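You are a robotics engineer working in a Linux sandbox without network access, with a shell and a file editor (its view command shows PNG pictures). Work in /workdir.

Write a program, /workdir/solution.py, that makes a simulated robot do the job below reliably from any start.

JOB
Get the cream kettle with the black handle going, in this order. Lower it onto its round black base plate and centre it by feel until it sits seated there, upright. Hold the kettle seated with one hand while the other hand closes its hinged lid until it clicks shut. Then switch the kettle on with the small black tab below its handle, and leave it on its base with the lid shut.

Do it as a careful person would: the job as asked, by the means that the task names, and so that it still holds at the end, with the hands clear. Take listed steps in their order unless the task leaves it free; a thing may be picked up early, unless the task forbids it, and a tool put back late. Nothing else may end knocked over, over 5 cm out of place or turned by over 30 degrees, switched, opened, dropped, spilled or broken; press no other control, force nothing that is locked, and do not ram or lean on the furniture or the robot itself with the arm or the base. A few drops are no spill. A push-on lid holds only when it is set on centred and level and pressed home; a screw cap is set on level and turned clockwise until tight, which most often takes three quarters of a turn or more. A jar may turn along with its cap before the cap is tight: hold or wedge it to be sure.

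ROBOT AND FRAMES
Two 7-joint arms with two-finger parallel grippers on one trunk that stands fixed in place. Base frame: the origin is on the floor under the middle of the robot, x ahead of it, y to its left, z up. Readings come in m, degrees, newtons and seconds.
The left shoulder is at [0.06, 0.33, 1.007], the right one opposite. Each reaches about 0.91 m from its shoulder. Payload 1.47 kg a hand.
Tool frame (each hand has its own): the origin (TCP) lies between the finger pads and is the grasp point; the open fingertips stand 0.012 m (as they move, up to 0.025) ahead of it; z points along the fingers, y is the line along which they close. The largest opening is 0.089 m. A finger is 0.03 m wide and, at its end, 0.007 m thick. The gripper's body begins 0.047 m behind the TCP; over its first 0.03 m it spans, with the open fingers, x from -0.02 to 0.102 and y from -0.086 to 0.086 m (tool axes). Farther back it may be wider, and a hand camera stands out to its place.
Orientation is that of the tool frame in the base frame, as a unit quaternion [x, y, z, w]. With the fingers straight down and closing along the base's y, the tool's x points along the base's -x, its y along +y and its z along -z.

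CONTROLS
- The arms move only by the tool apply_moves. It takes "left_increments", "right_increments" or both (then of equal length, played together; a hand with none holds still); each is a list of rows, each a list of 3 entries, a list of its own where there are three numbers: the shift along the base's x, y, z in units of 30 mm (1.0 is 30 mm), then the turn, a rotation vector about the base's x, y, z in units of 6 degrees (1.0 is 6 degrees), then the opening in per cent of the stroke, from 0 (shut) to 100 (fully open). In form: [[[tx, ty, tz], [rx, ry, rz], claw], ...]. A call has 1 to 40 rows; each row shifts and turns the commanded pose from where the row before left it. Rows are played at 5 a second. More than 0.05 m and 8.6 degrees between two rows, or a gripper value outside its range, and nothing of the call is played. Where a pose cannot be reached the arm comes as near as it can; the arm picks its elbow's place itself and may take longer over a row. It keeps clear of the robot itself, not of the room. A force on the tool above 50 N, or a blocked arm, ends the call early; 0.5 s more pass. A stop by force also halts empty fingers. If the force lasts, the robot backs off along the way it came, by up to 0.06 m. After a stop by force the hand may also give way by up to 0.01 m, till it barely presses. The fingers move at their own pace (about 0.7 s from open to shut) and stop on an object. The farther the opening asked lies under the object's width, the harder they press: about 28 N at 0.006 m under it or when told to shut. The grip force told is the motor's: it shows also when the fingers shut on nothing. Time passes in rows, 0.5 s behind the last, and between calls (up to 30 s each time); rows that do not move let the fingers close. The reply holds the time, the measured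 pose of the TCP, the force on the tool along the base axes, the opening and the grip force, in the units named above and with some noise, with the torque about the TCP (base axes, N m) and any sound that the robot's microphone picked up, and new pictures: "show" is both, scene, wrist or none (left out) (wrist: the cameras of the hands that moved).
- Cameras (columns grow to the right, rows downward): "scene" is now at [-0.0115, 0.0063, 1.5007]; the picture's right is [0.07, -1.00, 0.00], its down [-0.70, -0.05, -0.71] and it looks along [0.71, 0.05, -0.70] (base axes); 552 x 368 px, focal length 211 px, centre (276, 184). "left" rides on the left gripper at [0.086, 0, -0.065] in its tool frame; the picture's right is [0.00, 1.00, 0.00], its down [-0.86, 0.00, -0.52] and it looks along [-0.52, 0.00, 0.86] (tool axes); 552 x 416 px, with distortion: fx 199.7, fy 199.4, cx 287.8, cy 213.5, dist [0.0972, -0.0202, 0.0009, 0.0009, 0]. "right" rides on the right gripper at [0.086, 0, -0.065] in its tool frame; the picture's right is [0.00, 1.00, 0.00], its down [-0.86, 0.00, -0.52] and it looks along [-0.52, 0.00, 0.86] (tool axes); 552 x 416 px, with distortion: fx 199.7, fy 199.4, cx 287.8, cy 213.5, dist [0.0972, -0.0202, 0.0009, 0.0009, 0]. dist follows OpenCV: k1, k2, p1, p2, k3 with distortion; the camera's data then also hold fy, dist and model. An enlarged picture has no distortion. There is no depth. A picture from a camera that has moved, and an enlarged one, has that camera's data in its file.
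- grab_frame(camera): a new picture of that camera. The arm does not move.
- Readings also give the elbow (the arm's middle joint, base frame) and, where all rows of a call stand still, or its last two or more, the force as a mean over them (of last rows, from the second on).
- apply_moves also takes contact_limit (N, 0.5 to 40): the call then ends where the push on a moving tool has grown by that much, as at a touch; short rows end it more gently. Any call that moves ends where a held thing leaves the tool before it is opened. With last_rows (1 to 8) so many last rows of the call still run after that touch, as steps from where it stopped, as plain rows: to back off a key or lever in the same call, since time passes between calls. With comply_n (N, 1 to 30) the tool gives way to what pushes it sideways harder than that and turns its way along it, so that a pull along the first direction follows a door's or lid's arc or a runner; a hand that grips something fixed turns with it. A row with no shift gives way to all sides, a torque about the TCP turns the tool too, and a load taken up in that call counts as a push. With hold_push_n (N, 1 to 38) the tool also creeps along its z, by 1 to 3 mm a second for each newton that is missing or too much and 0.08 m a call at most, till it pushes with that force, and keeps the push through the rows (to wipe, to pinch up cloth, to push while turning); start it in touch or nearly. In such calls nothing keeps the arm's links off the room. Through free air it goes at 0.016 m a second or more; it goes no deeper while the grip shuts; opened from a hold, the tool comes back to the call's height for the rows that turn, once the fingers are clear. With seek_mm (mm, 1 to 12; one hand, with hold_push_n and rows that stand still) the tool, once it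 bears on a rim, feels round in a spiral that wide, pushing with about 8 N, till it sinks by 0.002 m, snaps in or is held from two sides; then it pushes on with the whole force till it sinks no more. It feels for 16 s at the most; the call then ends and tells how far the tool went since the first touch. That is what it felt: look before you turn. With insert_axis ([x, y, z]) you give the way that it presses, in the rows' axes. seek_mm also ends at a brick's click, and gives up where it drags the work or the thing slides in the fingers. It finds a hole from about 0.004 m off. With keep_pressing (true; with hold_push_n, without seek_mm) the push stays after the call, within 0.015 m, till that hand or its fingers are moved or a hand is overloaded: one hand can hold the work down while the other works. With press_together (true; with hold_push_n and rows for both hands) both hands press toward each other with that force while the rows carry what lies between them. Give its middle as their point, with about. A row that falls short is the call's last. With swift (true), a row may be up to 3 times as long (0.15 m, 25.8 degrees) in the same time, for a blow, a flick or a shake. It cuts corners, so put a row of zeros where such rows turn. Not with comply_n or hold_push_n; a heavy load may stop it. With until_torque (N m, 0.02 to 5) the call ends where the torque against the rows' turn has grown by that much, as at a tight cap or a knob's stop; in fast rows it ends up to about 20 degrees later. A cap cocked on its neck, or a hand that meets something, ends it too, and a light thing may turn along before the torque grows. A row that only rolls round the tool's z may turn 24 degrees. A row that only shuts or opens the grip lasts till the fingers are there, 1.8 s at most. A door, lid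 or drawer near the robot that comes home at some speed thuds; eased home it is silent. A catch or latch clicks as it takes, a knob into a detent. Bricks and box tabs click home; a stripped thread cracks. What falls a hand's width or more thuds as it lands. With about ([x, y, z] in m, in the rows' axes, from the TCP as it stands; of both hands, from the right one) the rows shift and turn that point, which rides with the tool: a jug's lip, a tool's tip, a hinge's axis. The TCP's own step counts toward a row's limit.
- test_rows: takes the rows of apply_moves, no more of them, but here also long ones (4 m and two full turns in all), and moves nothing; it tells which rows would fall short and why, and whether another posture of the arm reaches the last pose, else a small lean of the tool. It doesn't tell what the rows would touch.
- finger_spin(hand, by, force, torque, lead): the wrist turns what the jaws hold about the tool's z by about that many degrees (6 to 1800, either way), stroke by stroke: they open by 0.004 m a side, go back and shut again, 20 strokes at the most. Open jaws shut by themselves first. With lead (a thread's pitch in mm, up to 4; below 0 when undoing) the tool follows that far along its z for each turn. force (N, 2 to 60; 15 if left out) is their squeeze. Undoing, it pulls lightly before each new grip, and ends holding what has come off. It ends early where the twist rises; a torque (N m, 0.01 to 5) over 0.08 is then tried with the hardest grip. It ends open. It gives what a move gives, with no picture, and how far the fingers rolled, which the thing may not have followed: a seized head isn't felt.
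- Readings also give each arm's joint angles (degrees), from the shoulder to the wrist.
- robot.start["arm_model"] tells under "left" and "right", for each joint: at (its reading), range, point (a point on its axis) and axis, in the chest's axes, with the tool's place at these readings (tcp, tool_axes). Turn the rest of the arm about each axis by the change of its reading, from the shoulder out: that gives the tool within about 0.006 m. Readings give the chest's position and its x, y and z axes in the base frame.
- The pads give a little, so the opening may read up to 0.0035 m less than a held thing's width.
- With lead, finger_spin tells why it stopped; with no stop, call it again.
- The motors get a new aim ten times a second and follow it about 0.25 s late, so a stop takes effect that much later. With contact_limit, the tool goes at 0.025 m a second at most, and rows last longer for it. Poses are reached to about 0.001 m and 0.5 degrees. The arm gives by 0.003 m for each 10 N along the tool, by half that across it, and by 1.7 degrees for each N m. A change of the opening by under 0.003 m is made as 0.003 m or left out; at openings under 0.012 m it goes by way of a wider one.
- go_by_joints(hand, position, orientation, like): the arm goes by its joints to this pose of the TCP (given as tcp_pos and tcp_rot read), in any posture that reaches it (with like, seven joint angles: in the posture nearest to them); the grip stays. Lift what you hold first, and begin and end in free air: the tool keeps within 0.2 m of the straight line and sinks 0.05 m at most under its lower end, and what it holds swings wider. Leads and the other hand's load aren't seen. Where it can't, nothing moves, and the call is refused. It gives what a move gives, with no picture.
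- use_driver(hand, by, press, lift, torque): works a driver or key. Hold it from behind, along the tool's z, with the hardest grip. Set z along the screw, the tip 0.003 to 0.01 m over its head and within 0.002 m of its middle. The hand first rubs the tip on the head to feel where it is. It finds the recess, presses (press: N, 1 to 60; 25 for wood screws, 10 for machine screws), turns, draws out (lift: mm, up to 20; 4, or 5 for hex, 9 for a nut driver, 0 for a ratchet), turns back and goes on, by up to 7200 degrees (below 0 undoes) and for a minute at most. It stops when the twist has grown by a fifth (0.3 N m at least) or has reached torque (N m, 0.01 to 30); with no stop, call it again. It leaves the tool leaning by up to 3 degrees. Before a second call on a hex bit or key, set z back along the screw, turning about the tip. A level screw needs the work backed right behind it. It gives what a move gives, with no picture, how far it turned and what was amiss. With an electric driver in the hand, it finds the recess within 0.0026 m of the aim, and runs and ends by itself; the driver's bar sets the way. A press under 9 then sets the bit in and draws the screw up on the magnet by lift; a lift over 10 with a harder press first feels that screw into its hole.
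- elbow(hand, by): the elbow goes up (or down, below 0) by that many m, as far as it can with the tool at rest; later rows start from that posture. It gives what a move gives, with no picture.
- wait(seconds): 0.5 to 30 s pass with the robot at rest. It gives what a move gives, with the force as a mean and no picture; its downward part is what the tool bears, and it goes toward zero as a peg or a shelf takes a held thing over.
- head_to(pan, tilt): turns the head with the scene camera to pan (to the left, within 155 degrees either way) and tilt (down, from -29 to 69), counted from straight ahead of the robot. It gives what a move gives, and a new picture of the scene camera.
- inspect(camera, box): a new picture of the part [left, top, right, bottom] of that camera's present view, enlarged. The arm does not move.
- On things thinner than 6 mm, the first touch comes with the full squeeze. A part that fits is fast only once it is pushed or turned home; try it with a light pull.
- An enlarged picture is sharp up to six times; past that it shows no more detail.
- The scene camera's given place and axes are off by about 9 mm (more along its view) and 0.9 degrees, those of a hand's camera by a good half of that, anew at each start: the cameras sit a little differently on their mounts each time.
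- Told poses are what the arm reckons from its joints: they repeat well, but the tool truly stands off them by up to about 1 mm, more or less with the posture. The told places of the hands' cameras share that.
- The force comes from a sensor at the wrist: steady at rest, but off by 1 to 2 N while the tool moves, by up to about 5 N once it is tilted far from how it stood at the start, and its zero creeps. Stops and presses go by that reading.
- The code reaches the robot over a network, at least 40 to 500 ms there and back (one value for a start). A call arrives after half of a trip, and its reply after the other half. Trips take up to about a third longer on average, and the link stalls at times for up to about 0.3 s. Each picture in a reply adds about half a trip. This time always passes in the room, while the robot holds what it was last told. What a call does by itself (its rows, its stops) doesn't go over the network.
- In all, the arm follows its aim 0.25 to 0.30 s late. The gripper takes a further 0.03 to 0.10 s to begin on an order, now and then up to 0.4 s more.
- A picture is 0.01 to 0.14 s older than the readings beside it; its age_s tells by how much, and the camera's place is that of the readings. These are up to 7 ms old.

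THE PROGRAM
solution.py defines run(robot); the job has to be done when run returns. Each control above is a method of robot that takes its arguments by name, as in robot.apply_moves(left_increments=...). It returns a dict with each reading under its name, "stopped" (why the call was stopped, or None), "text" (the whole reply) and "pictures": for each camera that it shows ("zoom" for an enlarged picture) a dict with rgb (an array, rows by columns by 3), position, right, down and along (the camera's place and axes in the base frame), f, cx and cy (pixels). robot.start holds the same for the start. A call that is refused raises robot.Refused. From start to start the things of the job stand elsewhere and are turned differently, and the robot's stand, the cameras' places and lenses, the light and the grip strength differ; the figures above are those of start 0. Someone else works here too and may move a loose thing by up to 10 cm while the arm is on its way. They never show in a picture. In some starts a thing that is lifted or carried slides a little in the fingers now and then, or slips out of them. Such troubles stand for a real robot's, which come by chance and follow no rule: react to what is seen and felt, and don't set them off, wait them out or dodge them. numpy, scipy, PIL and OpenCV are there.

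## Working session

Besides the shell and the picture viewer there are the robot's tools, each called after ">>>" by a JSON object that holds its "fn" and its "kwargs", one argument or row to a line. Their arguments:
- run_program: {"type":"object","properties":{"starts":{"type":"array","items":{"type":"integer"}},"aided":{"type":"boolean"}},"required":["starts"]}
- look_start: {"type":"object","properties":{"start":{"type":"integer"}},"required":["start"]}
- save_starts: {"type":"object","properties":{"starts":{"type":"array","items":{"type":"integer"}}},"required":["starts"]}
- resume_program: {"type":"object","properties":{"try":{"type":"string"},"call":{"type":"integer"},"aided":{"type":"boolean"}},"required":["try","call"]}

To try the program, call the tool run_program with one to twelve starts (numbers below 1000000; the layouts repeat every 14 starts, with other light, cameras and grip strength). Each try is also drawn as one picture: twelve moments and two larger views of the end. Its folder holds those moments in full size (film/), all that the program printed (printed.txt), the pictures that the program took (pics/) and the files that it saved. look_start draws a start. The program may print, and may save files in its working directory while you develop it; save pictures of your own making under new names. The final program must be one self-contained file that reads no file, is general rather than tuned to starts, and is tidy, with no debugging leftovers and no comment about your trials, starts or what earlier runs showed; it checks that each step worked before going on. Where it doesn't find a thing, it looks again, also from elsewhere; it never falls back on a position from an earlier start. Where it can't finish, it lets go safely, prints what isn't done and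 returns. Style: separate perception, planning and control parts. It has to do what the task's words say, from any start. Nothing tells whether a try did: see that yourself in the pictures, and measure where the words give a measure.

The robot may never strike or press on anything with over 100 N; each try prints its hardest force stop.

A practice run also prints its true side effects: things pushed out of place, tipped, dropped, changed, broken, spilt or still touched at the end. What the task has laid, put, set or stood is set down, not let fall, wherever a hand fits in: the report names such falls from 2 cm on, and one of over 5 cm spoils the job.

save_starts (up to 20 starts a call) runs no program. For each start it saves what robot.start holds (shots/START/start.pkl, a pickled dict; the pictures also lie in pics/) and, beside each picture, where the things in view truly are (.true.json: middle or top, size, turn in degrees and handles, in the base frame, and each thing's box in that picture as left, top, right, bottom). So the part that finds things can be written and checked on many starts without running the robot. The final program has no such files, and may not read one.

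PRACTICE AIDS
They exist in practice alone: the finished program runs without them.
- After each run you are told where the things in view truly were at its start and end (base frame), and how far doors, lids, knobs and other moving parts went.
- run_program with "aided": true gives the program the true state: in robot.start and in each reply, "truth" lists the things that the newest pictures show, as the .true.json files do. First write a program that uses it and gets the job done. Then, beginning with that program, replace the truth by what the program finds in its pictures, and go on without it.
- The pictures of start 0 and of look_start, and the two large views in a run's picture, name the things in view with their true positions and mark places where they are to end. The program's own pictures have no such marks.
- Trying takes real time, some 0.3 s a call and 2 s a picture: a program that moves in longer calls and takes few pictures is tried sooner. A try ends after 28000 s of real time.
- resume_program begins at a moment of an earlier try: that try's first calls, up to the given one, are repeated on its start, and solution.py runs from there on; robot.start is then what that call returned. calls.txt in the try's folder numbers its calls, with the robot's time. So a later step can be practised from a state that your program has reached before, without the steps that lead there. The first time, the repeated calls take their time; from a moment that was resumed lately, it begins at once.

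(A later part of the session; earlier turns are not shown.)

View /workdir/pics/m0.png

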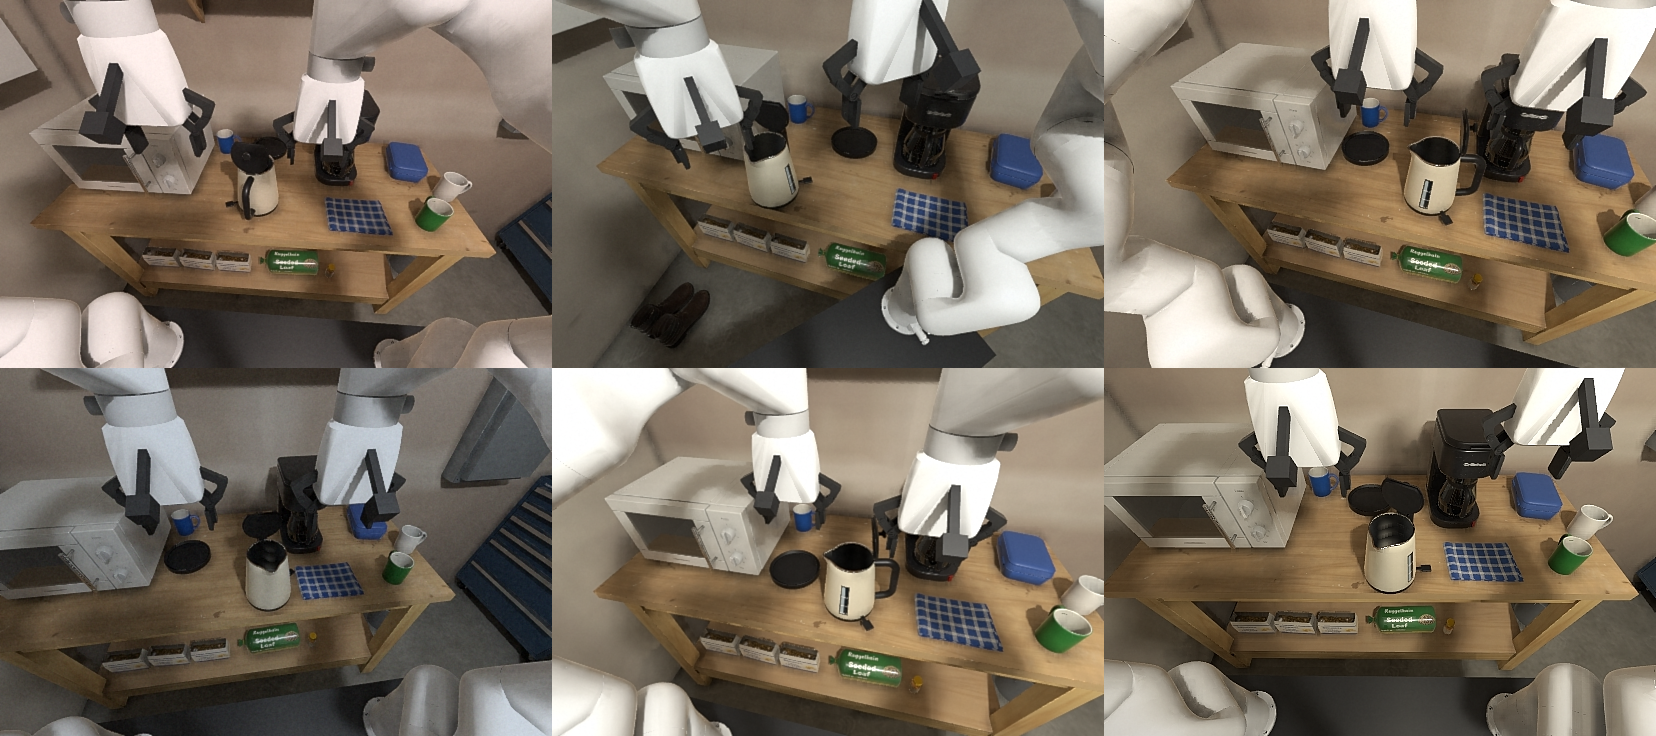

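View /workdir/pics/m6.png

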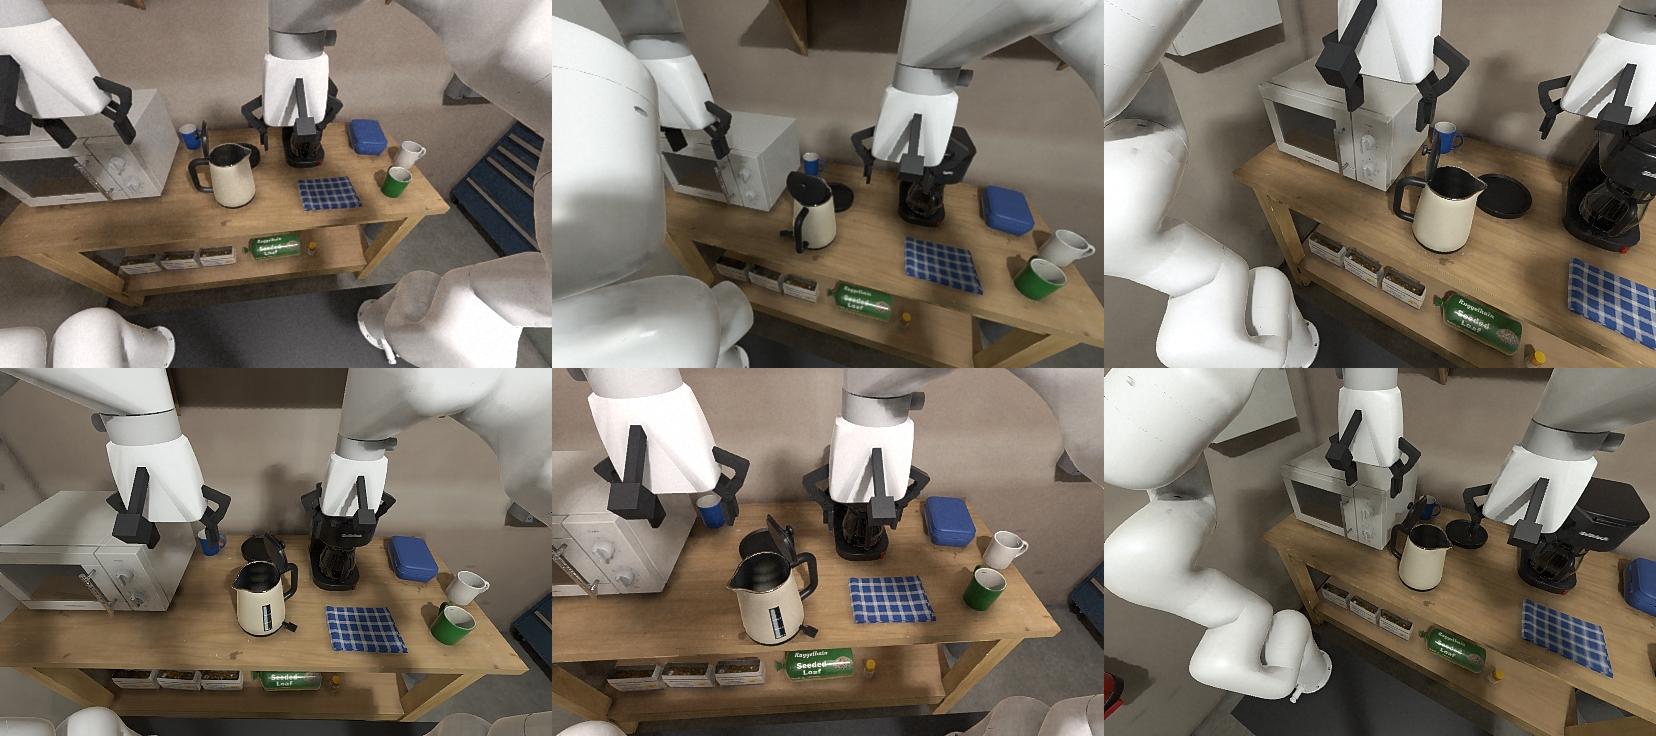

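View /workdir/pics/m12.png

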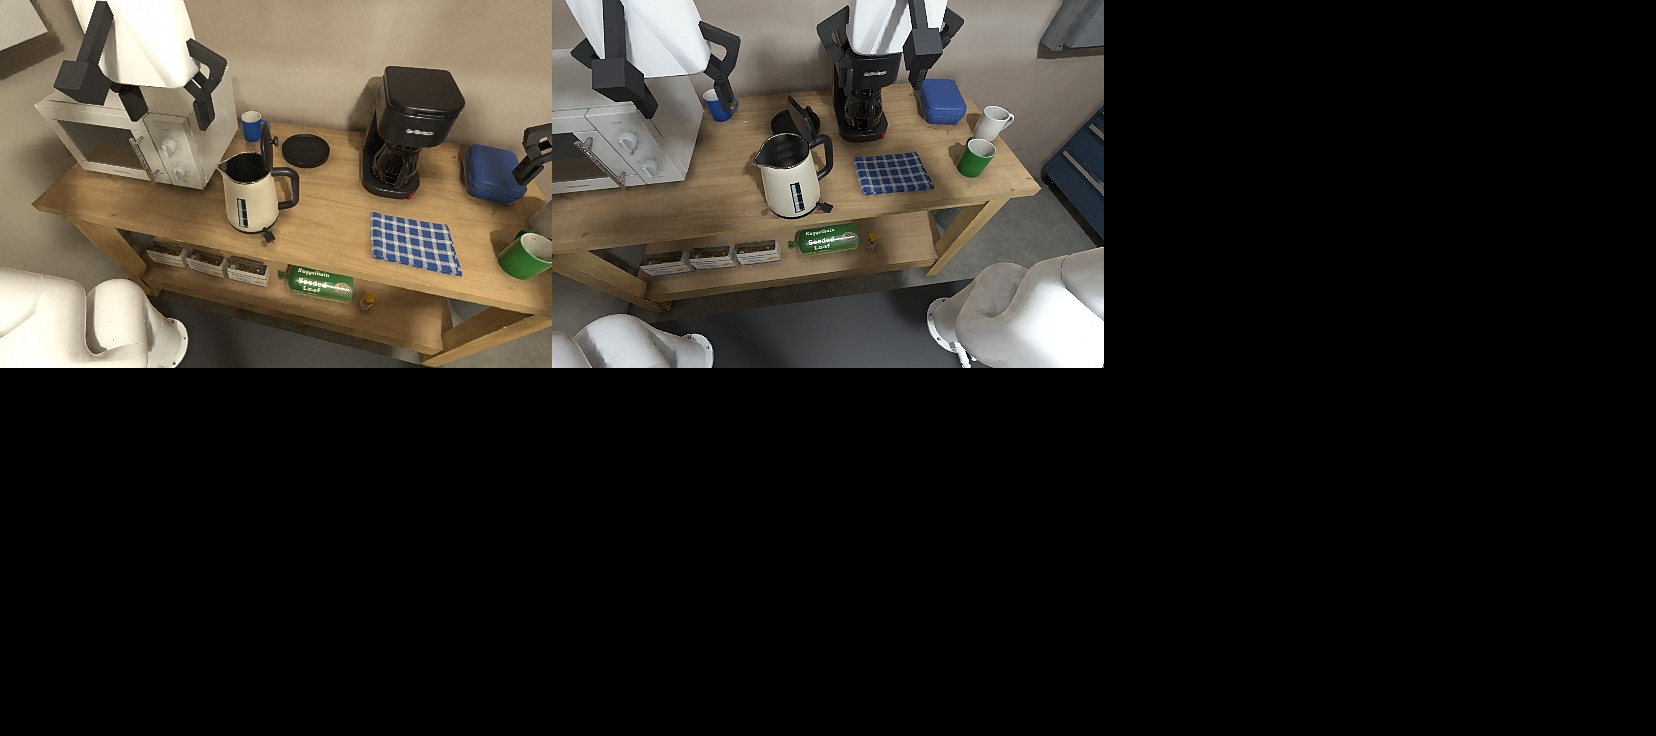

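```bash
cd /workdir; cat > solution.py <<'EOF'
import numpy as np, pickle
def proj(p,P):
    d=np.array(P)-p['position']
    z=d@p['along']
    return p['cx']+p['f']*(d@p['right'])/z, p['cy']+p['f']*(d@p['down'])/z
def run(robot):
    s=robot.start
    print(s.keys())
    print(s['truth'])
    tr=s['truth']
    out=[]
    def find(n):
        L=tr if isinstance(tr,list) else tr.get('things')
        for t in L:
            if t['name']==n: return t
    k=find('kettle'); b=find('kettle base')
    for cam in ['scene','left','right']:
        p=s['pictures'][cam]
        u,v=proj(p,np.array(k['centre'])+[0,0,0.03])
        h=70 if cam=='scene' else 100
        H,W=p['rgb'].shape[:2]
        box=[int(max(0,u-h)),int(max(0,v-h)),int(min(W,u+h)),int(min(H,v+h))]
        r=robot.inspect(camera=cam,box=box)
        print(r['text'])
        print({a:(b if a!='rgb' else b.shape) for a,b in r['pictures']['zoom'].items()})
        out.append(r)
    pickle.dump(out,open('zooms.pkl','wb'))
EOF
```

```text
(no output)
```

>>> {"fn": "run_program", "kwargs": {
  "starts": [4],
  "aided": true
}}

```text
start 4: the program ran to its end; ended at 0 s after 3 calls; force stops 0; side effects: none; picture: runs/002_start4/film.png
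truly, at the start (base frame, m): kettle middle [0.492, 0.017, 0.958], turned -84.0 degrees; kettle base top [0.586, 0.257, 0.877], turned 96.0 degrees; kettle lid middle [0.494, -0.005, 1.116], turned to 82.0 degrees (shut 0.0, open 82.0); kettle switch middle [0.398, -0.018, 0.882], turned to 0.0 degrees (shut 0.0, open 14.0); microwave power dial middle [0.51, 0.427, 1.054], turned to 180.0 degrees (shut 0.0, open 180.0); microwave timer dial middle [0.51, 0.427, 0.957], turned to 0.0 degrees (shut 0.0, open 300.0)
truly, at the end (base frame, m): kettle middle [0.492, 0.017, 0.958], turned -84.0 degrees; kettle base top [0.586, 0.257, 0.877], turned 96.0 degrees; kettle lid middle [0.494, -0.005, 1.116], turned to 82.0 degrees (shut 0.0, open 82.0); kettle switch middle [0.398, -0.018, 0.882], turned to 0.0 degrees (shut 0.0, open 14.0); microwave power dial middle [0.51, 0.427, 1.054], turned to 180.0 degrees (shut 0.0, open 180.0); microwave timer dial middle [0.51, 0.427, 0.957], turned to 0.0 degrees (shut 0.0, open 300.0)
truly, parts that move: kettle lid turns from 0 (shut) to 82 (open) degrees: 82 at the start, 82 to 82 on the way, 82 at the end; kettle switch turns from 0 (shut) to 14 (open) degrees: 0 at the start, 0 to 0 on the way, 0 at the end; microwave power dial turns from 0 (shut) to 180 (open) degrees: 180 at the start, 180 to 180 on the way, 180 at the end; microwave timer dial turns from 0 (shut) to 300 (open) degrees: 0 at the start, 0 to 0 on the way, 0 at the end
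dict_keys(['stopped', 'text', 't', 'left_tcp_pos', 'left_tcp_rot', 'left_ft_force', 'left_wrist_torque', 'left_opening', 'left_finger_force', 'left_joint angles', 'left_elbow', 'right_tcp_pos', 'right_tcp_rot', 'right_ft_force', 'right_wrist_torque', 'right_opening', 'right_finger_force', 'right_joint angles', 'right_elbow', 'chest position', 'chest axes', 'head pan, tilt', 'truth', 'pictures', 'arm_model'])
[{'name': 'kettle', 'centre': [0.492, 0.017, 0.958], 'size': [0.219, 0.156, 0.196], 'yaw': -84.0, 'tilt': 0, 'foot_top_z': [0.86, 1.056], 'handles': [[0.502, -0.076, 0.973]]}, {'name': 'kettle base', 'top': [0.586, 0.257, 0.877], 'size': [0.02, 0.02], 'yaw': 96.0}, {'name': 'kettle lid', 'centre': [0.494, -0.005, 1.116], 'handles': [[0.496, -0.026, 1.136]], 'moves': 'turns', 'axis': [0.99, 0.11, 0.0], 'pivot': [0.495, -0.013, 1.059], 'now': 82.0, 'shut_open': [0.0, 82.0]}, {'name': 'kettle switch', 'centre': [0.398, -0.018, 0.882], 'handles': [[0.394, -0.021, 0.886]], 'moves': 'turns', 'axis': [0.59, -0.81, 0.0], 'pivot': [0.43, 0.005, 0.882], 'now': 0.0, 'shut_open': [0.0, 14.0]}, {'name': 'microwave power dial', 'centre': [0.51, 0.427, 1.054], 'handles': [[0.51, 0.427, 1.054]], 'moves': 'turns', 'axis': [1.0, 0.0, 0.0], 'pivot': [0.524, 0.427, 1.054], 'now': 180.0, 'shut_open': [0.0, 180.0]}, {'name': 'microwave timer dial', 'centre': [0.51, 0.427, 0.957], 'handles': [[0.51, 0.427, 0.957]], 'moves': 'turns', 'axis': [1.0, 0.0, 0.0], 'pivot': [0.524, 0.427, 0.957], 'now': 0.0, 'shut_open': [0.0, 300.0]}]
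2.63 times; it has an f, cx and cy of its own
{'position': array([-0.0106,  0.0197,  1.5056]), 'right': array([ 0.2104, -0.9776,  0.    ]), 'down': array([-0.6481, -0.1394, -0.7487]), 'along': array([ 0.7319,  0.1575, -0.6629]), 'f': 643.3, 'cx': 178.7, 'cy': 128.8, 'age_s': 0.051, 'rgb': (368, 552, 3)}
2.14 times; it has an f, cx and cy of its own
{'position': array([0.2744, 0.1512, 1.3115]), 'right': array([-1.e-04,  1.e+00,  1.e-04]), 'down': array([ 8.566e-01, -1.000e-04,  5.160e-01]), 'along': array([ 5.160e-01,  1.000e-04, -8.566e-01]), 'f': 426.4, 'cx': 415.9, 'cy': 189.7, 'age_s': 0.047, 'rgb': (417, 552, 3)}
2.15 times; it has an f, cx and cy of its own
{'position': array([ 0.2241, -0.0768,  1.3114]), 'right': array([-1.e-03,  1.e+00, -8.e-04]), 'down': array([0.8569, 0.0012, 0.5156]), 'along': array([ 5.156e-01, -2.000e-04, -8.569e-01]), 'f': 429.1, 'cx': 187.1, 'cy': 149.4, 'age_s': 0.032, 'rgb': (417, 552, 3)}
```

```bash
cd /workdir; ls -R runs/002_start4; cat runs/002_start4/calls.txt; python3 -c "
import pickle,numpy as np,cv2
o=pickle.load(open('runs/002_start4/zooms.pkl','rb'))
ims=[cv2.resize(r['pictures']['zoom']['rgb'],(552,417)) for r in o]
cv2.imwrite('pics/z.png',np.hstack(ims)[:,:,::-1])
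"
```

```text
runs/002_start4:
calls.txt
film
film.png
pics
printed.txt
solution.py
zooms.pkl

runs/002_start4/film:
00_0s.png
01_0s.png
02_0s.png
03_0s.png
04_0s.png
05_0s.png
06_0s.png
07_0s.png
08_0s.png
09_0s.png
10_0s.png
11_0s.png

runs/002_start4/pics:
000_left.json
000_left.png
000_right.json
000_right.png
000_scene.json
000_scene.png
001_zoom.json
001_zoom.png
002_zoom.json
002_zoom.png
003_zoom.json
003_zoom.png
1 0.1 s inspect
2 0.2 s inspect
3 0.4 s inspect
```

View /workdir/pics/z.png

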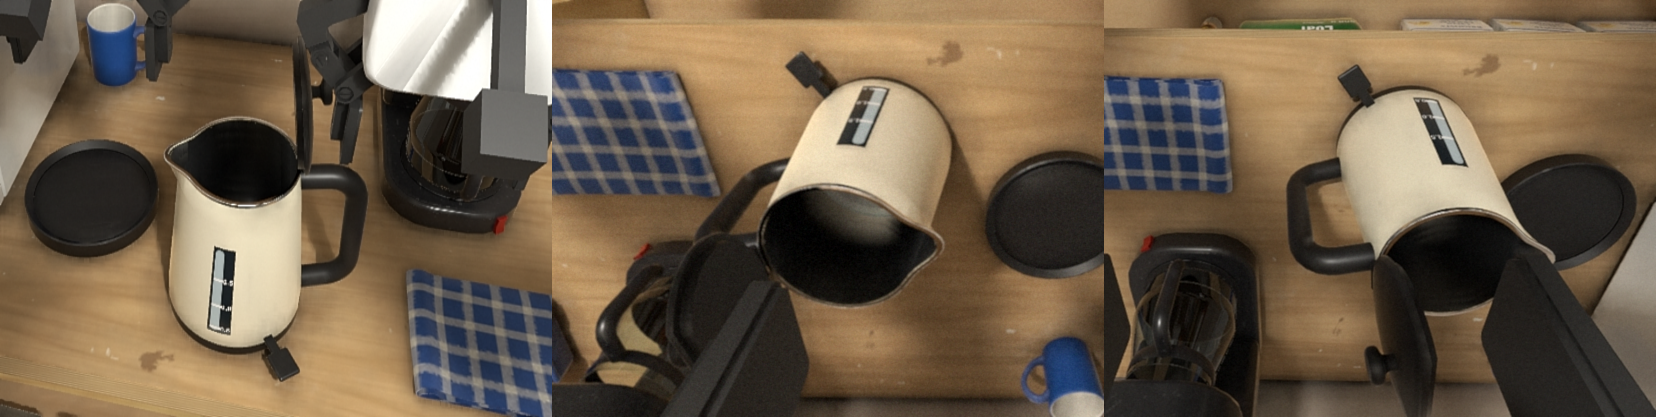

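View /workdir/runs/002_start4/film.png

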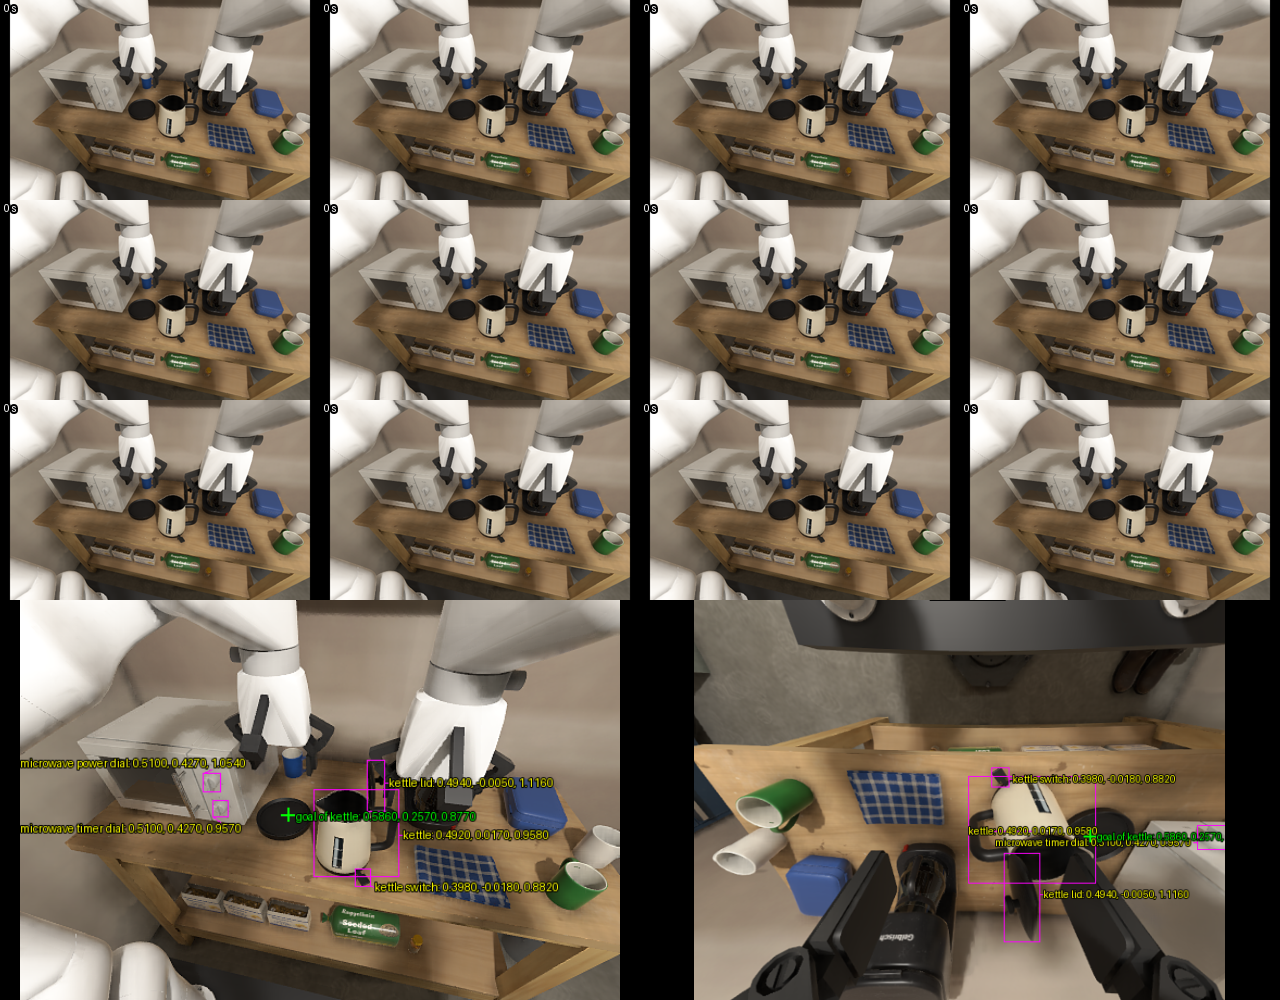

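```bash
mkdir -p /workdir/dev && cd /workdir/dev && cat > base.py <<'EOF'
import numpy as np, pickle, math
from scipy.spatial.transform import Rotation as Rot
np.set_printoptions(precision=4, suppress=True, linewidth=160)
UP=np.array([0,0,1.0])
def heading(deg):
    a=math.radians(deg); return np.array([math.cos(a),math.sin(a),0.0])
def tool_frame(yaw,pitch,roll=0.0):
    """fingers point along heading yaw, pitch degrees below level; camera on top at roll 0"""
    p=math.radians(pitch); h=heading(yaw)
    z=h*math.cos(p)-UP*math.sin(p); x=h*math.sin(p)+UP*math.cos(p)
    R=np.column_stack([x,np.cross(z,x),z])
    return R@Rot.from_euler('z',roll,degrees=True).as_matrix()
class Ctl:
    def __init__(s,robot):
        s.r=robot; s.last=robot.start; s.claw={h:min(100,100*robot.start[h+'_opening']/0.0888) for h in('left','right')}; s.truth={}
        s.note(robot.start)
    def note(s,rep):
        if 'left_tcp_pos' in rep: s.last=rep
        for t in rep.get('truth') or []: s.truth[t['name']]=t
        return rep
    def pose(s,h):
        return np.array(s.last[h+'_tcp_pos']),Rot.from_quat(s.last[h+'_tcp_rot']).as_matrix()
    def rows(s,h,p,R=None,claw=None,step=0.03,turn=6.0,frm=None):
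        p0,R0=frm or s.pose(h)
        if R is None: R=R0
        d=np.asarray(p)-p0; w=Rot.from_matrix(R@R0.T).as_rotvec(degrees=True)
        n=max(1,math.ceil(np.linalg.norm(d)/step),math.ceil(np.linalg.norm(w)/turn))
        if claw is not None: s.claw[h]=claw
        return [[(d/n/0.03).tolist(),(w/n/6).tolist(),s.claw[h]] for _ in range(n)]
    def play(s,h,rows,**kw):
        for i in range(0,len(rows),40):
            rep=s.note(s.r.apply_moves(**{h+'_increments':rows[i:i+40]},**kw))
            if rep['stopped']: print('STOP',rep['stopped']); break
        return rep
    def move(s,h,p,R=None,claw=None,step=0.03,turn=6.0,**kw):
        return s.play(h,s.rows(h,p,R,claw,step,turn),**kw)
    def still(s,h,n=3,claw=None,**kw):
        if claw is not None: s.claw[h]=claw
        return s.play(h,[[[0,0,0],[0,0,0],s.claw[h]]]*n,**kw)
    def joints(s,h,p,R,like=None):
        kw={} if like is None else {'like':[float(v) for v in like]}
        return s.note(s.r.go_by_joints(hand=h,position=[float(v) for v in p],orientation=Rot.from_matrix(R).as_quat().tolist(),**kw))
    def show(s,h,tag=''):
        L=s.last
        print(tag,'t',L['t'],'p',L[h+'_tcp_pos'],'F',L[h+'_ft_force'],'T',L[h+'_wrist_torque'],'open',L[h+'_opening'],L[h+'_finger_force'],'q',L[h+'_joint angles'])
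    def kt(s):
        k=s.truth['kettle']; ax=np.array(k['centre'])-0.031*heading(k['yaw']); ax[2]=k['foot_top_z'][0]
        return ax,k['yaw']
EOF
cat > e1.py <<'EOF'
def run(robot):
    c=Ctl(robot); h='right'
    ax,psi=c.kt(); print(ax,psi)
    g=ax+0.1245*heading(psi)+UP*0.125
    R=tool_frame(psi+180,25)
    pre=g-R[:,2]*0.10
    rep=c.joints(h,pre+UP*0.2,R); print(rep['text'])
    rep=c.move(h,pre,R,show='both'); print(rep['text'])
    rep=c.move(h,g,R,step=0.015,show='both'); c.show(h,'at')
    rep=c.still(h,1,claw=0); print(rep['text'])
    c.note(robot.wait(seconds=1)); c.show(h,'gripped')
    for k in range(3):
        rep=c.move(h,c.pose(h)[0]+UP*0.02,R,step=0.005,show='scene'); 
        c.note(robot.wait(seconds=1)); c.show(h,'lift'); print(c.truth['kettle'])
    c.note(robot.wait(seconds=10)); c.show(h,'lift')
    c.note(robot.grab_frame(camera='scene')); print(c.truth['kettle'])
    c.note(robot.inspect(camera='scene',box=[200,120,440,280]))
    rep=c.move(h,g,R,step=0.005,contact_limit=15,show='both'); print(rep['text'])
EOF
cat base.py e1.py > ../solution.py
```

```text
(no output)
```

>>> {"fn": "run_program", "kwargs": {
  "starts": [4],
  "aided": true
}}

```text
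start 4: the program ran to its end; ended at 31 s after 15 calls; force stops 0; side effects: kettle is still touched; picture: runs/003_start4/film.png
truly, at the start (base frame, m): kettle middle [0.492, 0.017, 0.958], turned -84.0 degrees; kettle base top [0.586, 0.257, 0.877], turned 96.0 degrees; kettle lid middle [0.494, -0.005, 1.116], turned to 82.0 degrees (shut 0.0, open 82.0); kettle switch middle [0.398, -0.018, 0.882], turned to 0.0 degrees (shut 0.0, open 14.0); microwave power dial middle [0.51, 0.427, 1.054], turned to 180.0 degrees (shut 0.0, open 180.0); microwave timer dial middle [0.51, 0.427, 0.957], turned to 0.0 degrees (shut 0.0, open 300.0)
truly, at the end (base frame, m): kettle middle [0.495, 0.002, 0.985], turned -83.0 degrees; kettle base top [0.586, 0.257, 0.877], turned 96.0 degrees; kettle lid middle [0.492, 0.029, 1.143], turned to 81.5 degrees (shut 0.0, open 82.0); kettle switch middle [0.405, -0.056, 0.92], turned to -0.0 degrees (shut 0.0, open 14.0); coffee jug middle [0.691, -0.22, 0.966], turned 180.0 degrees; tea towel middle [0.478, -0.271, 0.863], its own corners [[0.402, -0.381, 0.861], [0.409, -0.382, 0.863], [0.408, -0.374, 0.864], [0.405, -0.372, 0.866]], 27% lying open; coffee machine switch middle [0.635, -0.278, 0.878], turned to -7.0 degrees (shut -7.0, open 7.0); coffee machine middle [0.752, -0.22, 1.007], turned -90.0 degrees; coffee machine lid middle [0.758, -0.219, 1.166], turned to -0.0 degrees (shut 0.0, open 100.0); microwave power dial middle [0.51, 0.427, 1.054], turned to 180.0 degrees (shut 0.0, open 180.0); kettle base middle [0.586, 0.257, 0.871], turned 96.0 degrees; microwave timer dial middle [0.51, 0.427, 0.957], turned to 0.0 degrees (shut 0.0, open 300.0)
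truly, parts that move: kettle lid turns from 0 (shut) to 82 (open) degrees: 82 at the start, 81.5 to 82 on the way, 81.5 at the end; kettle switch turns from 0 (shut) to 14 (open) degrees: 0 at the start, 0 to 0 on the way, -0 at the end; microwave power dial turns from 0 (shut) to 180 (open) degrees: 180 at the start, 180 to 180 on the way, 180 at the end; microwave timer dial turns from 0 (shut) to 300 (open) degrees: 0 at the start, 0 to 0 on the way, 0 at the end; coffee machine lid turns from 0 (shut) to 100 (open) degrees: -0 at the start, -0 to -0 on the way, -0 at the end; coffee machine switch turns from -7 (shut) to 7 (open) degrees: -7 at the start, -7 to -7 on the way, -7 at the end
.1, 0.21, 0.25] open 0.0227 24.0 q [4.2, 7.9, 2.1, 121.8, 70.2, 74.0, -126.8]
lift t 12.5 p [0.5022, -0.0753, 1.0056] F [-0.3, -0.1, -7.8] T [-0.23, 0.05, 0.11] open 0.0227 23.3 q [4.2, 6.2, 2.1, 120.6, 69.1, 75.0, -123.9]
{'name': 'kettle', 'centre': [0.492, 0.015, 0.968], 'size': [0.219, 0.156, 0.196], 'yaw': -83.0, 'tilt': 6, 'foot_top_z': [0.86, 1.077], 'handles': [[0.503, -0.076, 0.993]]}
lift t 15.8 p [0.5022, -0.0759, 1.0261] F [-0.4, -0.6, -7.0] T [-0.25, 0.04, 0.09] open 0.0227 24.1 q [4.1, 4.2, 2.1, 119.9, 68.6, 75.8, -121.2]
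{'name': 'kettle', 'centre': [0.493, 0.011, 0.978], 'size': [0.219, 0.156, 0.196], 'yaw': -84.0, 'tilt': 12, 'foot_top_z': [0.859, 1.098], 'handles': [[0.503, -0.077, 1.013]]}
lift t 19.0 p [0.5024, -0.0758, 1.0457] F [0.5, -0.4, -8.1] T [-0.25, 0.0, 0.09] open 0.0227 24.4 q [3.9, 2.8, 2.0, 118.8, 68.3, 76.9, -119.3]
{'name': 'kettle', 'centre': [0.494, 0.005, 0.987], 'size': [0.219, 0.156, 0.196], 'yaw': -83.0, 'tilt': 19, 'foot_top_z': [0.859, 1.116], 'handles': [[0.503, -0.077, 1.033]]}
lift t 29.6 p [0.5024, -0.0758, 1.0457] F [0.3, -0.5, -7.7] T [-0.25, -0.02, 0.04] open 0.0227 23.8 q [3.9, 2.8, 2.0, 118.9, 68.4, 77.0, -119.3]
{'name': 'kettle', 'centre': [0.494, 0.005, 0.987], 'size': [0.219, 0.156, 0.196], 'yaw': -84.0, 'tilt': 19, 'foot_top_z': [0.859, 1.116], 'handles': [[0.503, -0.077, 1.033]]}
STOP stopped in row 5 (right hand): the force on the tool changed by as much as was asked; the commanded pose now lies on the row's line, as far along as the tool got
t: 31.4
left_tcp_pos: [0.3614, 0.151, 1.2467]
left_tcp_rot: [0.0, 1.0, 0.0, 0.0]
left_ft_force: [0.4, -0.2, -0.1]
left_wrist_torque: [0.03, 0.06, 0.01]
left_opening: 0.0888
left_finger_force: 0.1
left_joint angles: [54.8, -15.1, -17.9, 84.1, -4.9, 110.3, -144.2]
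left_elbow: [0.057, 0.3621, 1.3031]
right_tcp_pos: [0.5054, -0.0806, 1.0412]
right_tcp_rot: [0.56, 0.626, 0.366, -0.4]
right_ft_force: [0.8, -1.3, -7.2]
right_wrist_torque: [-0.17, 0.0, 0.13]
right_opening: 0.0227
right_finger_force: 24.0
right_joint angles: [3.4, 3.7, 1.6, 118.7, 68.8, 77.8, -120.9]
right_elbow: [0.1309, -0.3241, 1.296]
right joints allow a turn about the tool's z of: [290.0, -50.0]
chest position: [0.0, -0.0001, 1.0069]
chest axes: [[1.0, 0.0, -0.0001], [0.0, 1.0, 0.0001], [0.0001, -0.0001, 1.0]]
head pan, tilt: [12.1, 41.5]
stopped in row 5 (right hand): the force on the tool changed by as much as was asked; the commanded pose now lies on the row's line, as far along as the tool got
```

```bash
cd /workdir; head -c 5000 runs/003_start4/printed.txt | grep -v '^left\|chest\|head pan'; ls runs/003_start4/pics/*.png
```

```text
[0.4888 0.0478 0.86  ] -84.0
t: 2.0
right_tcp_pos: [0.5114, -0.166, 1.2271]
right_tcp_rot: [0.565, 0.625, 0.36, -0.4]
right_ft_force: [0.5, -0.7, 0.9]
right_wrist_torque: [-0.07, 0.02, 0.07]
right_opening: 0.0888
right_finger_force: 0.0
right_joint angles: [-3.4, 0.7, -5.2, 94.7, 63.4, 100.8, -101.0]
right_elbow: [0.1149, -0.3379, 1.2988]
t: 4.0
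right_tcp_pos: [0.5111, -0.1661, 1.0273]
right_tcp_rot: [0.564, 0.628, 0.359, -0.398]
right_ft_force: [0.9, -0.6, 0.5]
right_wrist_torque: [-0.03, 0.04, 0.12]
right_opening: 0.0888
right_finger_force: 0.1
right_joint angles: [-2.5, 6.2, -4.1, 116.7, 62.6, 86.5, -125.1]
right_elbow: [0.1429, -0.3371, 1.2929]
right joints allow a turn about the tool's z of: [300.0, -50.0]
at t 6.1 p [0.5024, -0.0763, 0.9857] F [0.7, -0.8, 0.8] T [-0.06, 0.03, 0.08] open 0.0888 0.2 q [4.3, 7.8, 2.1, 121.7, 70.0, 73.7, -126.6]
t: 7.6
right_tcp_pos: [0.5017, -0.0759, 0.9854]
right_tcp_rot: [0.564, 0.626, 0.36, -0.4]
right_ft_force: [0.7, -1.0, 0.4]
right_mean force: [0.49, -1.12, 0.37]
right_wrist_torque: [-0.05, 0.02, -0.18]
right_opening: 0.0227
right_finger_force: 23.5
right_joint angles: [4.2, 7.9, 2.1, 121.8, 70.2, 74.0, -126.8]
right_elbow: [0.152, -0.321, 1.2899]
right joints allow a turn about the tool's z of: [300.0, -40.0]
gripped t 9.2 p [0.5017, -0.0759, 0.9854] F [-0.2, -2.1, 0.5] T [0.1, 0.21, 0.25] open 0.0227 24.0 q [4.2, 7.9, 2.1, 121.8, 70.2, 74.0, -126.8]
lift t 12.5 p [0.5022, -0.0753, 1.0056] F [-0.3, -0.1, -7.8] T [-0.23, 0.05, 0.11] open 0.0227 23.3 q [4.2, 6.2, 2.1, 120.6, 69.1, 75.0, -123.9]
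{'name': 'kettle', 'centre': [0.492, 0.015, 0.968], 'size': [0.219, 0.156, 0.196], 'yaw': -83.0, 'tilt': 6, 'foot_top_z': [0.86, 1.077], 'handles': [[0.503, -0.076, 0.993]]}
lift t 15.8 p [0.5022, -0.0759, 1.0261] F [-0.4, -0.6, -7.0] T [-0.25, 0.04, 0.09] open 0.0227 24.1 q [4.1, 4.2, 2.1, 119.9, 68.6, 75.8, -121.2]
{'name': 'kettle', 'centre': [0.493, 0.011, 0.978], 'size': [0.219, 0.156, 0.196], 'yaw': -84.0, 'tilt': 12, 'foot_top_z': [0.859, 1.098], 'handles': [[0.503, -0.077, 1.013]]}
lift t 19.0 p [0.5024, -0.0758, 1.0457] F [0.5, -0.4, -8.1] T [-0.25, 0.0, 0.09] open 0.0227 24.4 q [3.9, 2.8, 2.0, 118.8, 68.3, 76.9, -119.3]
{'name': 'kettle', 'centre': [0.494, 0.005, 0.987], 'size': [0.219, 0.156, 0.196], 'yaw': -83.0, 'tilt': 19, 'foot_top_z': [0.859, 1.116], 'handles': [[0.503, -0.077, 1.033]]}
lift t 29.6 p [0.5024, -0.0758, 1.0457] F [0.3, -0.5, -7.7] T [-0.25, -0.02, 0.04] open 0.0227 23.8 q [3.9, 2.8, 2.0, 118.9, 68.4, 77.0, -119.3]
{'name': 'kettle', 'centre': [0.494, 0.005, 0.987], 'size': [0.219, 0.156, 0.196], 'yaw': -84.0, 'tilt': 19, 'foot_top_z': [0.859, 1.116], 'handles': [[0.503, -0.077, 1.033]]}
STOP stopped in row 5 (right hand): the force on the tool changed by as much as was asked; the commanded pose now lies on the row's line, as far along as the tool got
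t: 31.4
right_tcp_pos: [0.5054, -0.0806, 1.0412]
right_tcp_rot: [0.56, 0.626, 0.366, -0.4]
right_ft_force: [0.8, -1.3, -7.2]
right_wrist_torque: [-0.17, 0.0, 0.13]
right_opening: 0.0227
right_finger_force: 24.0
right_joint angles: [3.4, 3.7, 1.6, 118.7, 68.8, 77.8, -120.9]
right_elbow: [0.1309, -0.3241, 1.296]
right joints allow a turn about the tool's z of: [290.0, -50.0]
stopped in 
runs/003_start4/pics/000_left.png
runs/003_start4/pics/000_right.png
runs/003_start4/pics/000_scene.png
runs/003_start4/pics/002_right.png
runs/003_start4/pics/002_scene.png
runs/003_start4/pics/003_right.png
runs/003_start4/pics/003_scene.png
runs/003_start4/pics/006_scene.png
runs/003_start4/pics/008_scene.png
runs/003_start4/pics/010_scene.png
runs/003_start4/pics/014_scene.png
runs/003_start4/pics/015_zoom.png
runs/003_start4/pics/016_right.png
runs/003_start4/pics/016_scene.png
```

View /workdir/runs/003_start4/film.png

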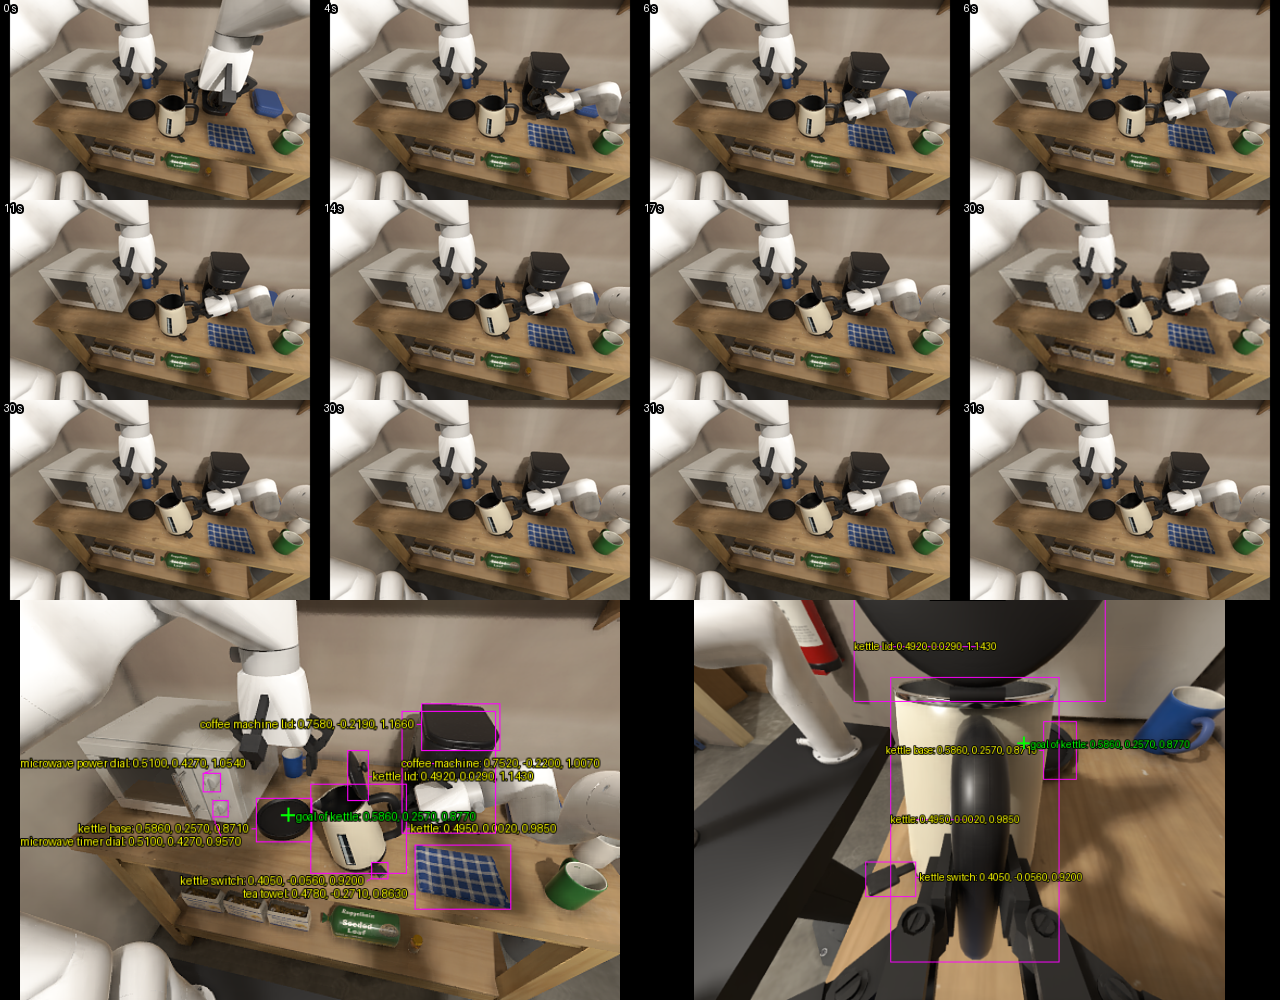

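```bash
cd /workdir/dev && cat > e2.py <<'EOF'
def proj(p,P):
    d=np.array(P)-p['position']; z=d@p['along']
    return p['cx']+p['f']*(d@p['right'])/z, p['cy']+p['f']*(d@p['down'])/z
def zoom(robot,cam,pic,P,h):
    u,v=proj(pic,P); H,W=pic['rgb'].shape[:2]
    return robot.inspect(camera=cam,box=[int(max(0,u-h*1.33)),int(max(0,v-h)),int(min(W,u+h*1.33)),int(min(H,v+h))])['pictures']['zoom']
def run(robot):
    c=Ctl(robot); out={}
    ax,psi=c.kt()
    c.joints('right',[0.3,-0.45,1.25],tool_frame(0,90,180))
    rep=c.joints('left',[0.30,0.02,1.12],tool_frame(6,55,180)); c.show('left')
    pic=robot.grab_frame(camera='left')['pictures']['left']; out['side']=pic
    rep=c.move('left',[0.30,0.0,1.02],tool_frame(6,45,180),show='both'); c.show('left')
    pic=rep['pictures']['left']; out['side2']=pic
    out['side2z']=zoom(robot,'left',pic,ax+[0,-0.03,0.15],135)
    out['handle']=zoom(robot,'left',pic,ax+[0,-0.10,0.125],70)
    c.move('left',[0.30,0.2,1.25],tool_frame(6,60,180))
    c.joints('left',[0.3,0.45,1.25],tool_frame(0,90,180))
    # the right gripper in front of the scene camera
    sc=robot.grab_frame(camera='scene')['pictures']['scene']
    P=np.array([0.3,0.12,1.27])
    c.joints('right',P,tool_frame(100,0,-45)); c.show('right')
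    for name,claw in (('open',100),('mid',28)):
        c.still('right',3,claw=claw); out['g_'+name]=zoom(robot,'scene',sc,P+[0,-0.07,0],70); out['gp_'+name]=c.pose('right')
    c.move('right',P,tool_frame(100,0,45)); c.show('right')
    out['g_side']=zoom(robot,'scene',sc,P+[0,-0.07,0],70); out['gp_side']=c.pose('right')
    pickle.dump(out,open('o.pkl','wb'))
EOF
cat base.py e2.py > ../solution.py
```

```text
(no output)
```

>>> {"fn": "run_program", "kwargs": {
  "starts": [4],
  "aided": true
}}

```text
start 4: the program ran to its end; ended at 32 s after 16 calls; force stops 0; side effects: none; picture: runs/004_start4/film.png
truly, at the start (base frame, m): kettle middle [0.492, 0.017, 0.958], turned -84.0 degrees; kettle base top [0.586, 0.257, 0.877], turned 96.0 degrees; kettle lid middle [0.494, -0.005, 1.116], turned to 82.0 degrees (shut 0.0, open 82.0); kettle switch middle [0.398, -0.018, 0.882], turned to 0.0 degrees (shut 0.0, open 14.0); microwave power dial middle [0.51, 0.427, 1.054], turned to 180.0 degrees (shut 0.0, open 180.0); microwave timer dial middle [0.51, 0.427, 0.957], turned to 0.0 degrees (shut 0.0, open 300.0)
truly, at the end (base frame, m): kettle middle [0.492, 0.017, 0.958], turned -84.0 degrees; kettle base top [0.586, 0.257, 0.877], turned 96.0 degrees; kettle lid middle [0.494, -0.005, 1.116], turned to 82.0 degrees (shut 0.0, open 82.0); kettle switch middle [0.398, -0.018, 0.882], turned to 0.0 degrees (shut 0.0, open 14.0); microwave power dial middle [0.51, 0.427, 1.054], turned to 180.0 degrees (shut 0.0, open 180.0); microwave timer dial middle [0.51, 0.427, 0.957], turned to 0.0 degrees (shut 0.0, open 300.0); microwave door middle [0.538, 0.656, 1.001], turned to 0.0 degrees (shut 0.0, open 100.0)
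truly, parts that move: kettle lid turns from 0 (shut) to 82 (open) degrees: 82 at the start, 82 to 82 on the way, 82 at the end; kettle switch turns from 0 (shut) to 14 (open) degrees: 0 at the start, 0 to 0 on the way, 0 at the end; microwave power dial turns from 0 (shut) to 180 (open) degrees: 180 at the start, 180 to 180 on the way, 180 at the end; microwave timer dial turns from 0 (shut) to 300 (open) degrees: 0 at the start, 0 to 0 on the way, 0 at the end; microwave door turns from 0 (shut) to 100 (open) degrees: 0 at the start, 0 to 0 on the way, 0 at the end
 t 7.8 p [0.3001, 0.0202, 1.1199] F [-0.7, 0.0, 0.0] T [0.0, -0.09, 0.0] open 0.0888 0.1 q [51.4, -28.2, 14.8, 126.1, -27.5, 71.4, -102.1]
 t 9.3 p [0.3, -0.0003, 1.0203] F [-0.6, 0.5, 0.0] T [-0.06, -0.07, -0.05] open 0.0888 0.0 q [47.8, -23.7, 23.8, 140.2, -42.2, 57.4, -81.1]
 t 25.1 p [0.2995, 0.1201, 1.2703] F [0.7, -1.3, 0.8] T [-0.11, -0.03, 0.08] open 0.0888 0.1 q [43.3, -22.7, -0.4, 126.5, 98.6, 58.0, -151.3]
 t 32.2 p [0.3, 0.1202, 1.2707] F [0.3, -1.0, 0.3] T [-0.02, -0.01, 0.04] open 0.0249 0.1 q [44.7, -22.6, -1.6, 126.2, 98.1, 57.8, -60.9]
```

```bash
cd /workdir; cat > dev/v1.py <<'EOF'
import pickle,numpy as np,cv2
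exec(open('/workdir/dev/base.py').read())
o=pickle.load(open('/workdir/runs/004_start4/o.pkl','rb'))
def proj(p,P):
    d=np.array(P)-p['position']; z=d@p['along']
    return int(round(p['cx']+p['f']*(d@p['right'])/z)), int(round(p['cy']+p['f']*(d@p['down'])/z))
def rect(p,O,A,B,ar,br,s=2500):
    # rectified picture of plane O + a A + b B
    a=np.arange(ar[0],ar[1],1/s); b=np.arange(br[1],br[0],-1/s)
    P=O+a[None,:,None]*A+b[:,None,None]*B
    d=P-p['position']; z=d@p['along']
    u=p['cx']+p['f']*(d@p['right'])/z-.5; v=p['cy']+p['f']*(d@p['down'])/z-.5
    im=cv2.remap(p['rgb'],u.astype('f4'),v.astype('f4'),cv2.INTER_CUBIC)
    im=(255*(im/255.)**0.7).astype('u1')
    for t in np.arange(np.ceil(ar[0]/.02)*.02,ar[1],.02):
        x=int((t-ar[0])*s); im[::3,x]=(0,255,255); cv2.putText(im,f'{t*1000:.0f}',(x+1,12),0,.38,(255,0,0),1)
    for t in np.arange(np.ceil(br[0]/.02)*.02,br[1],.02):
        y=min(im.shape[0]-1,int((br[1]-t)*s)); im[y,::3]=(0,255,255); cv2.putText(im,f'{t*1000:.0f}',(1,y-1),0,.38,(255,0,0),1)
    return im
if __name__=='__main__':
    ax=np.array([0.4888,0.0478,0.86]); h=heading(-84)
    a=rect(o['side2z'],ax,h,UP,(-.1,.16),(-.02,.33))
    b=rect(o['handle'],ax,h,UP,(.03,.16),(.04,.215),5000)
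    n=min(len(a),len(b)); cv2.imwrite('/workdir/pics/z.png',np.hstack([a[:n],b[:n]])[:,:,::-1])
    ims=[]
    for k,ax_ in (('open',1),('mid',1),('side',0)):
        p,R=o['gp_'+k]; ims.append(rect(o['g_'+k],p,-R[:,2],R[:,ax_],(-.04,.19),(-.11,.13),2300))
    cv2.imwrite('/workdir/pics/g.png',np.hstack(ims)[:,:,::-1])
EOF
python3 dev/v1.py
```

```text
(no output)
```

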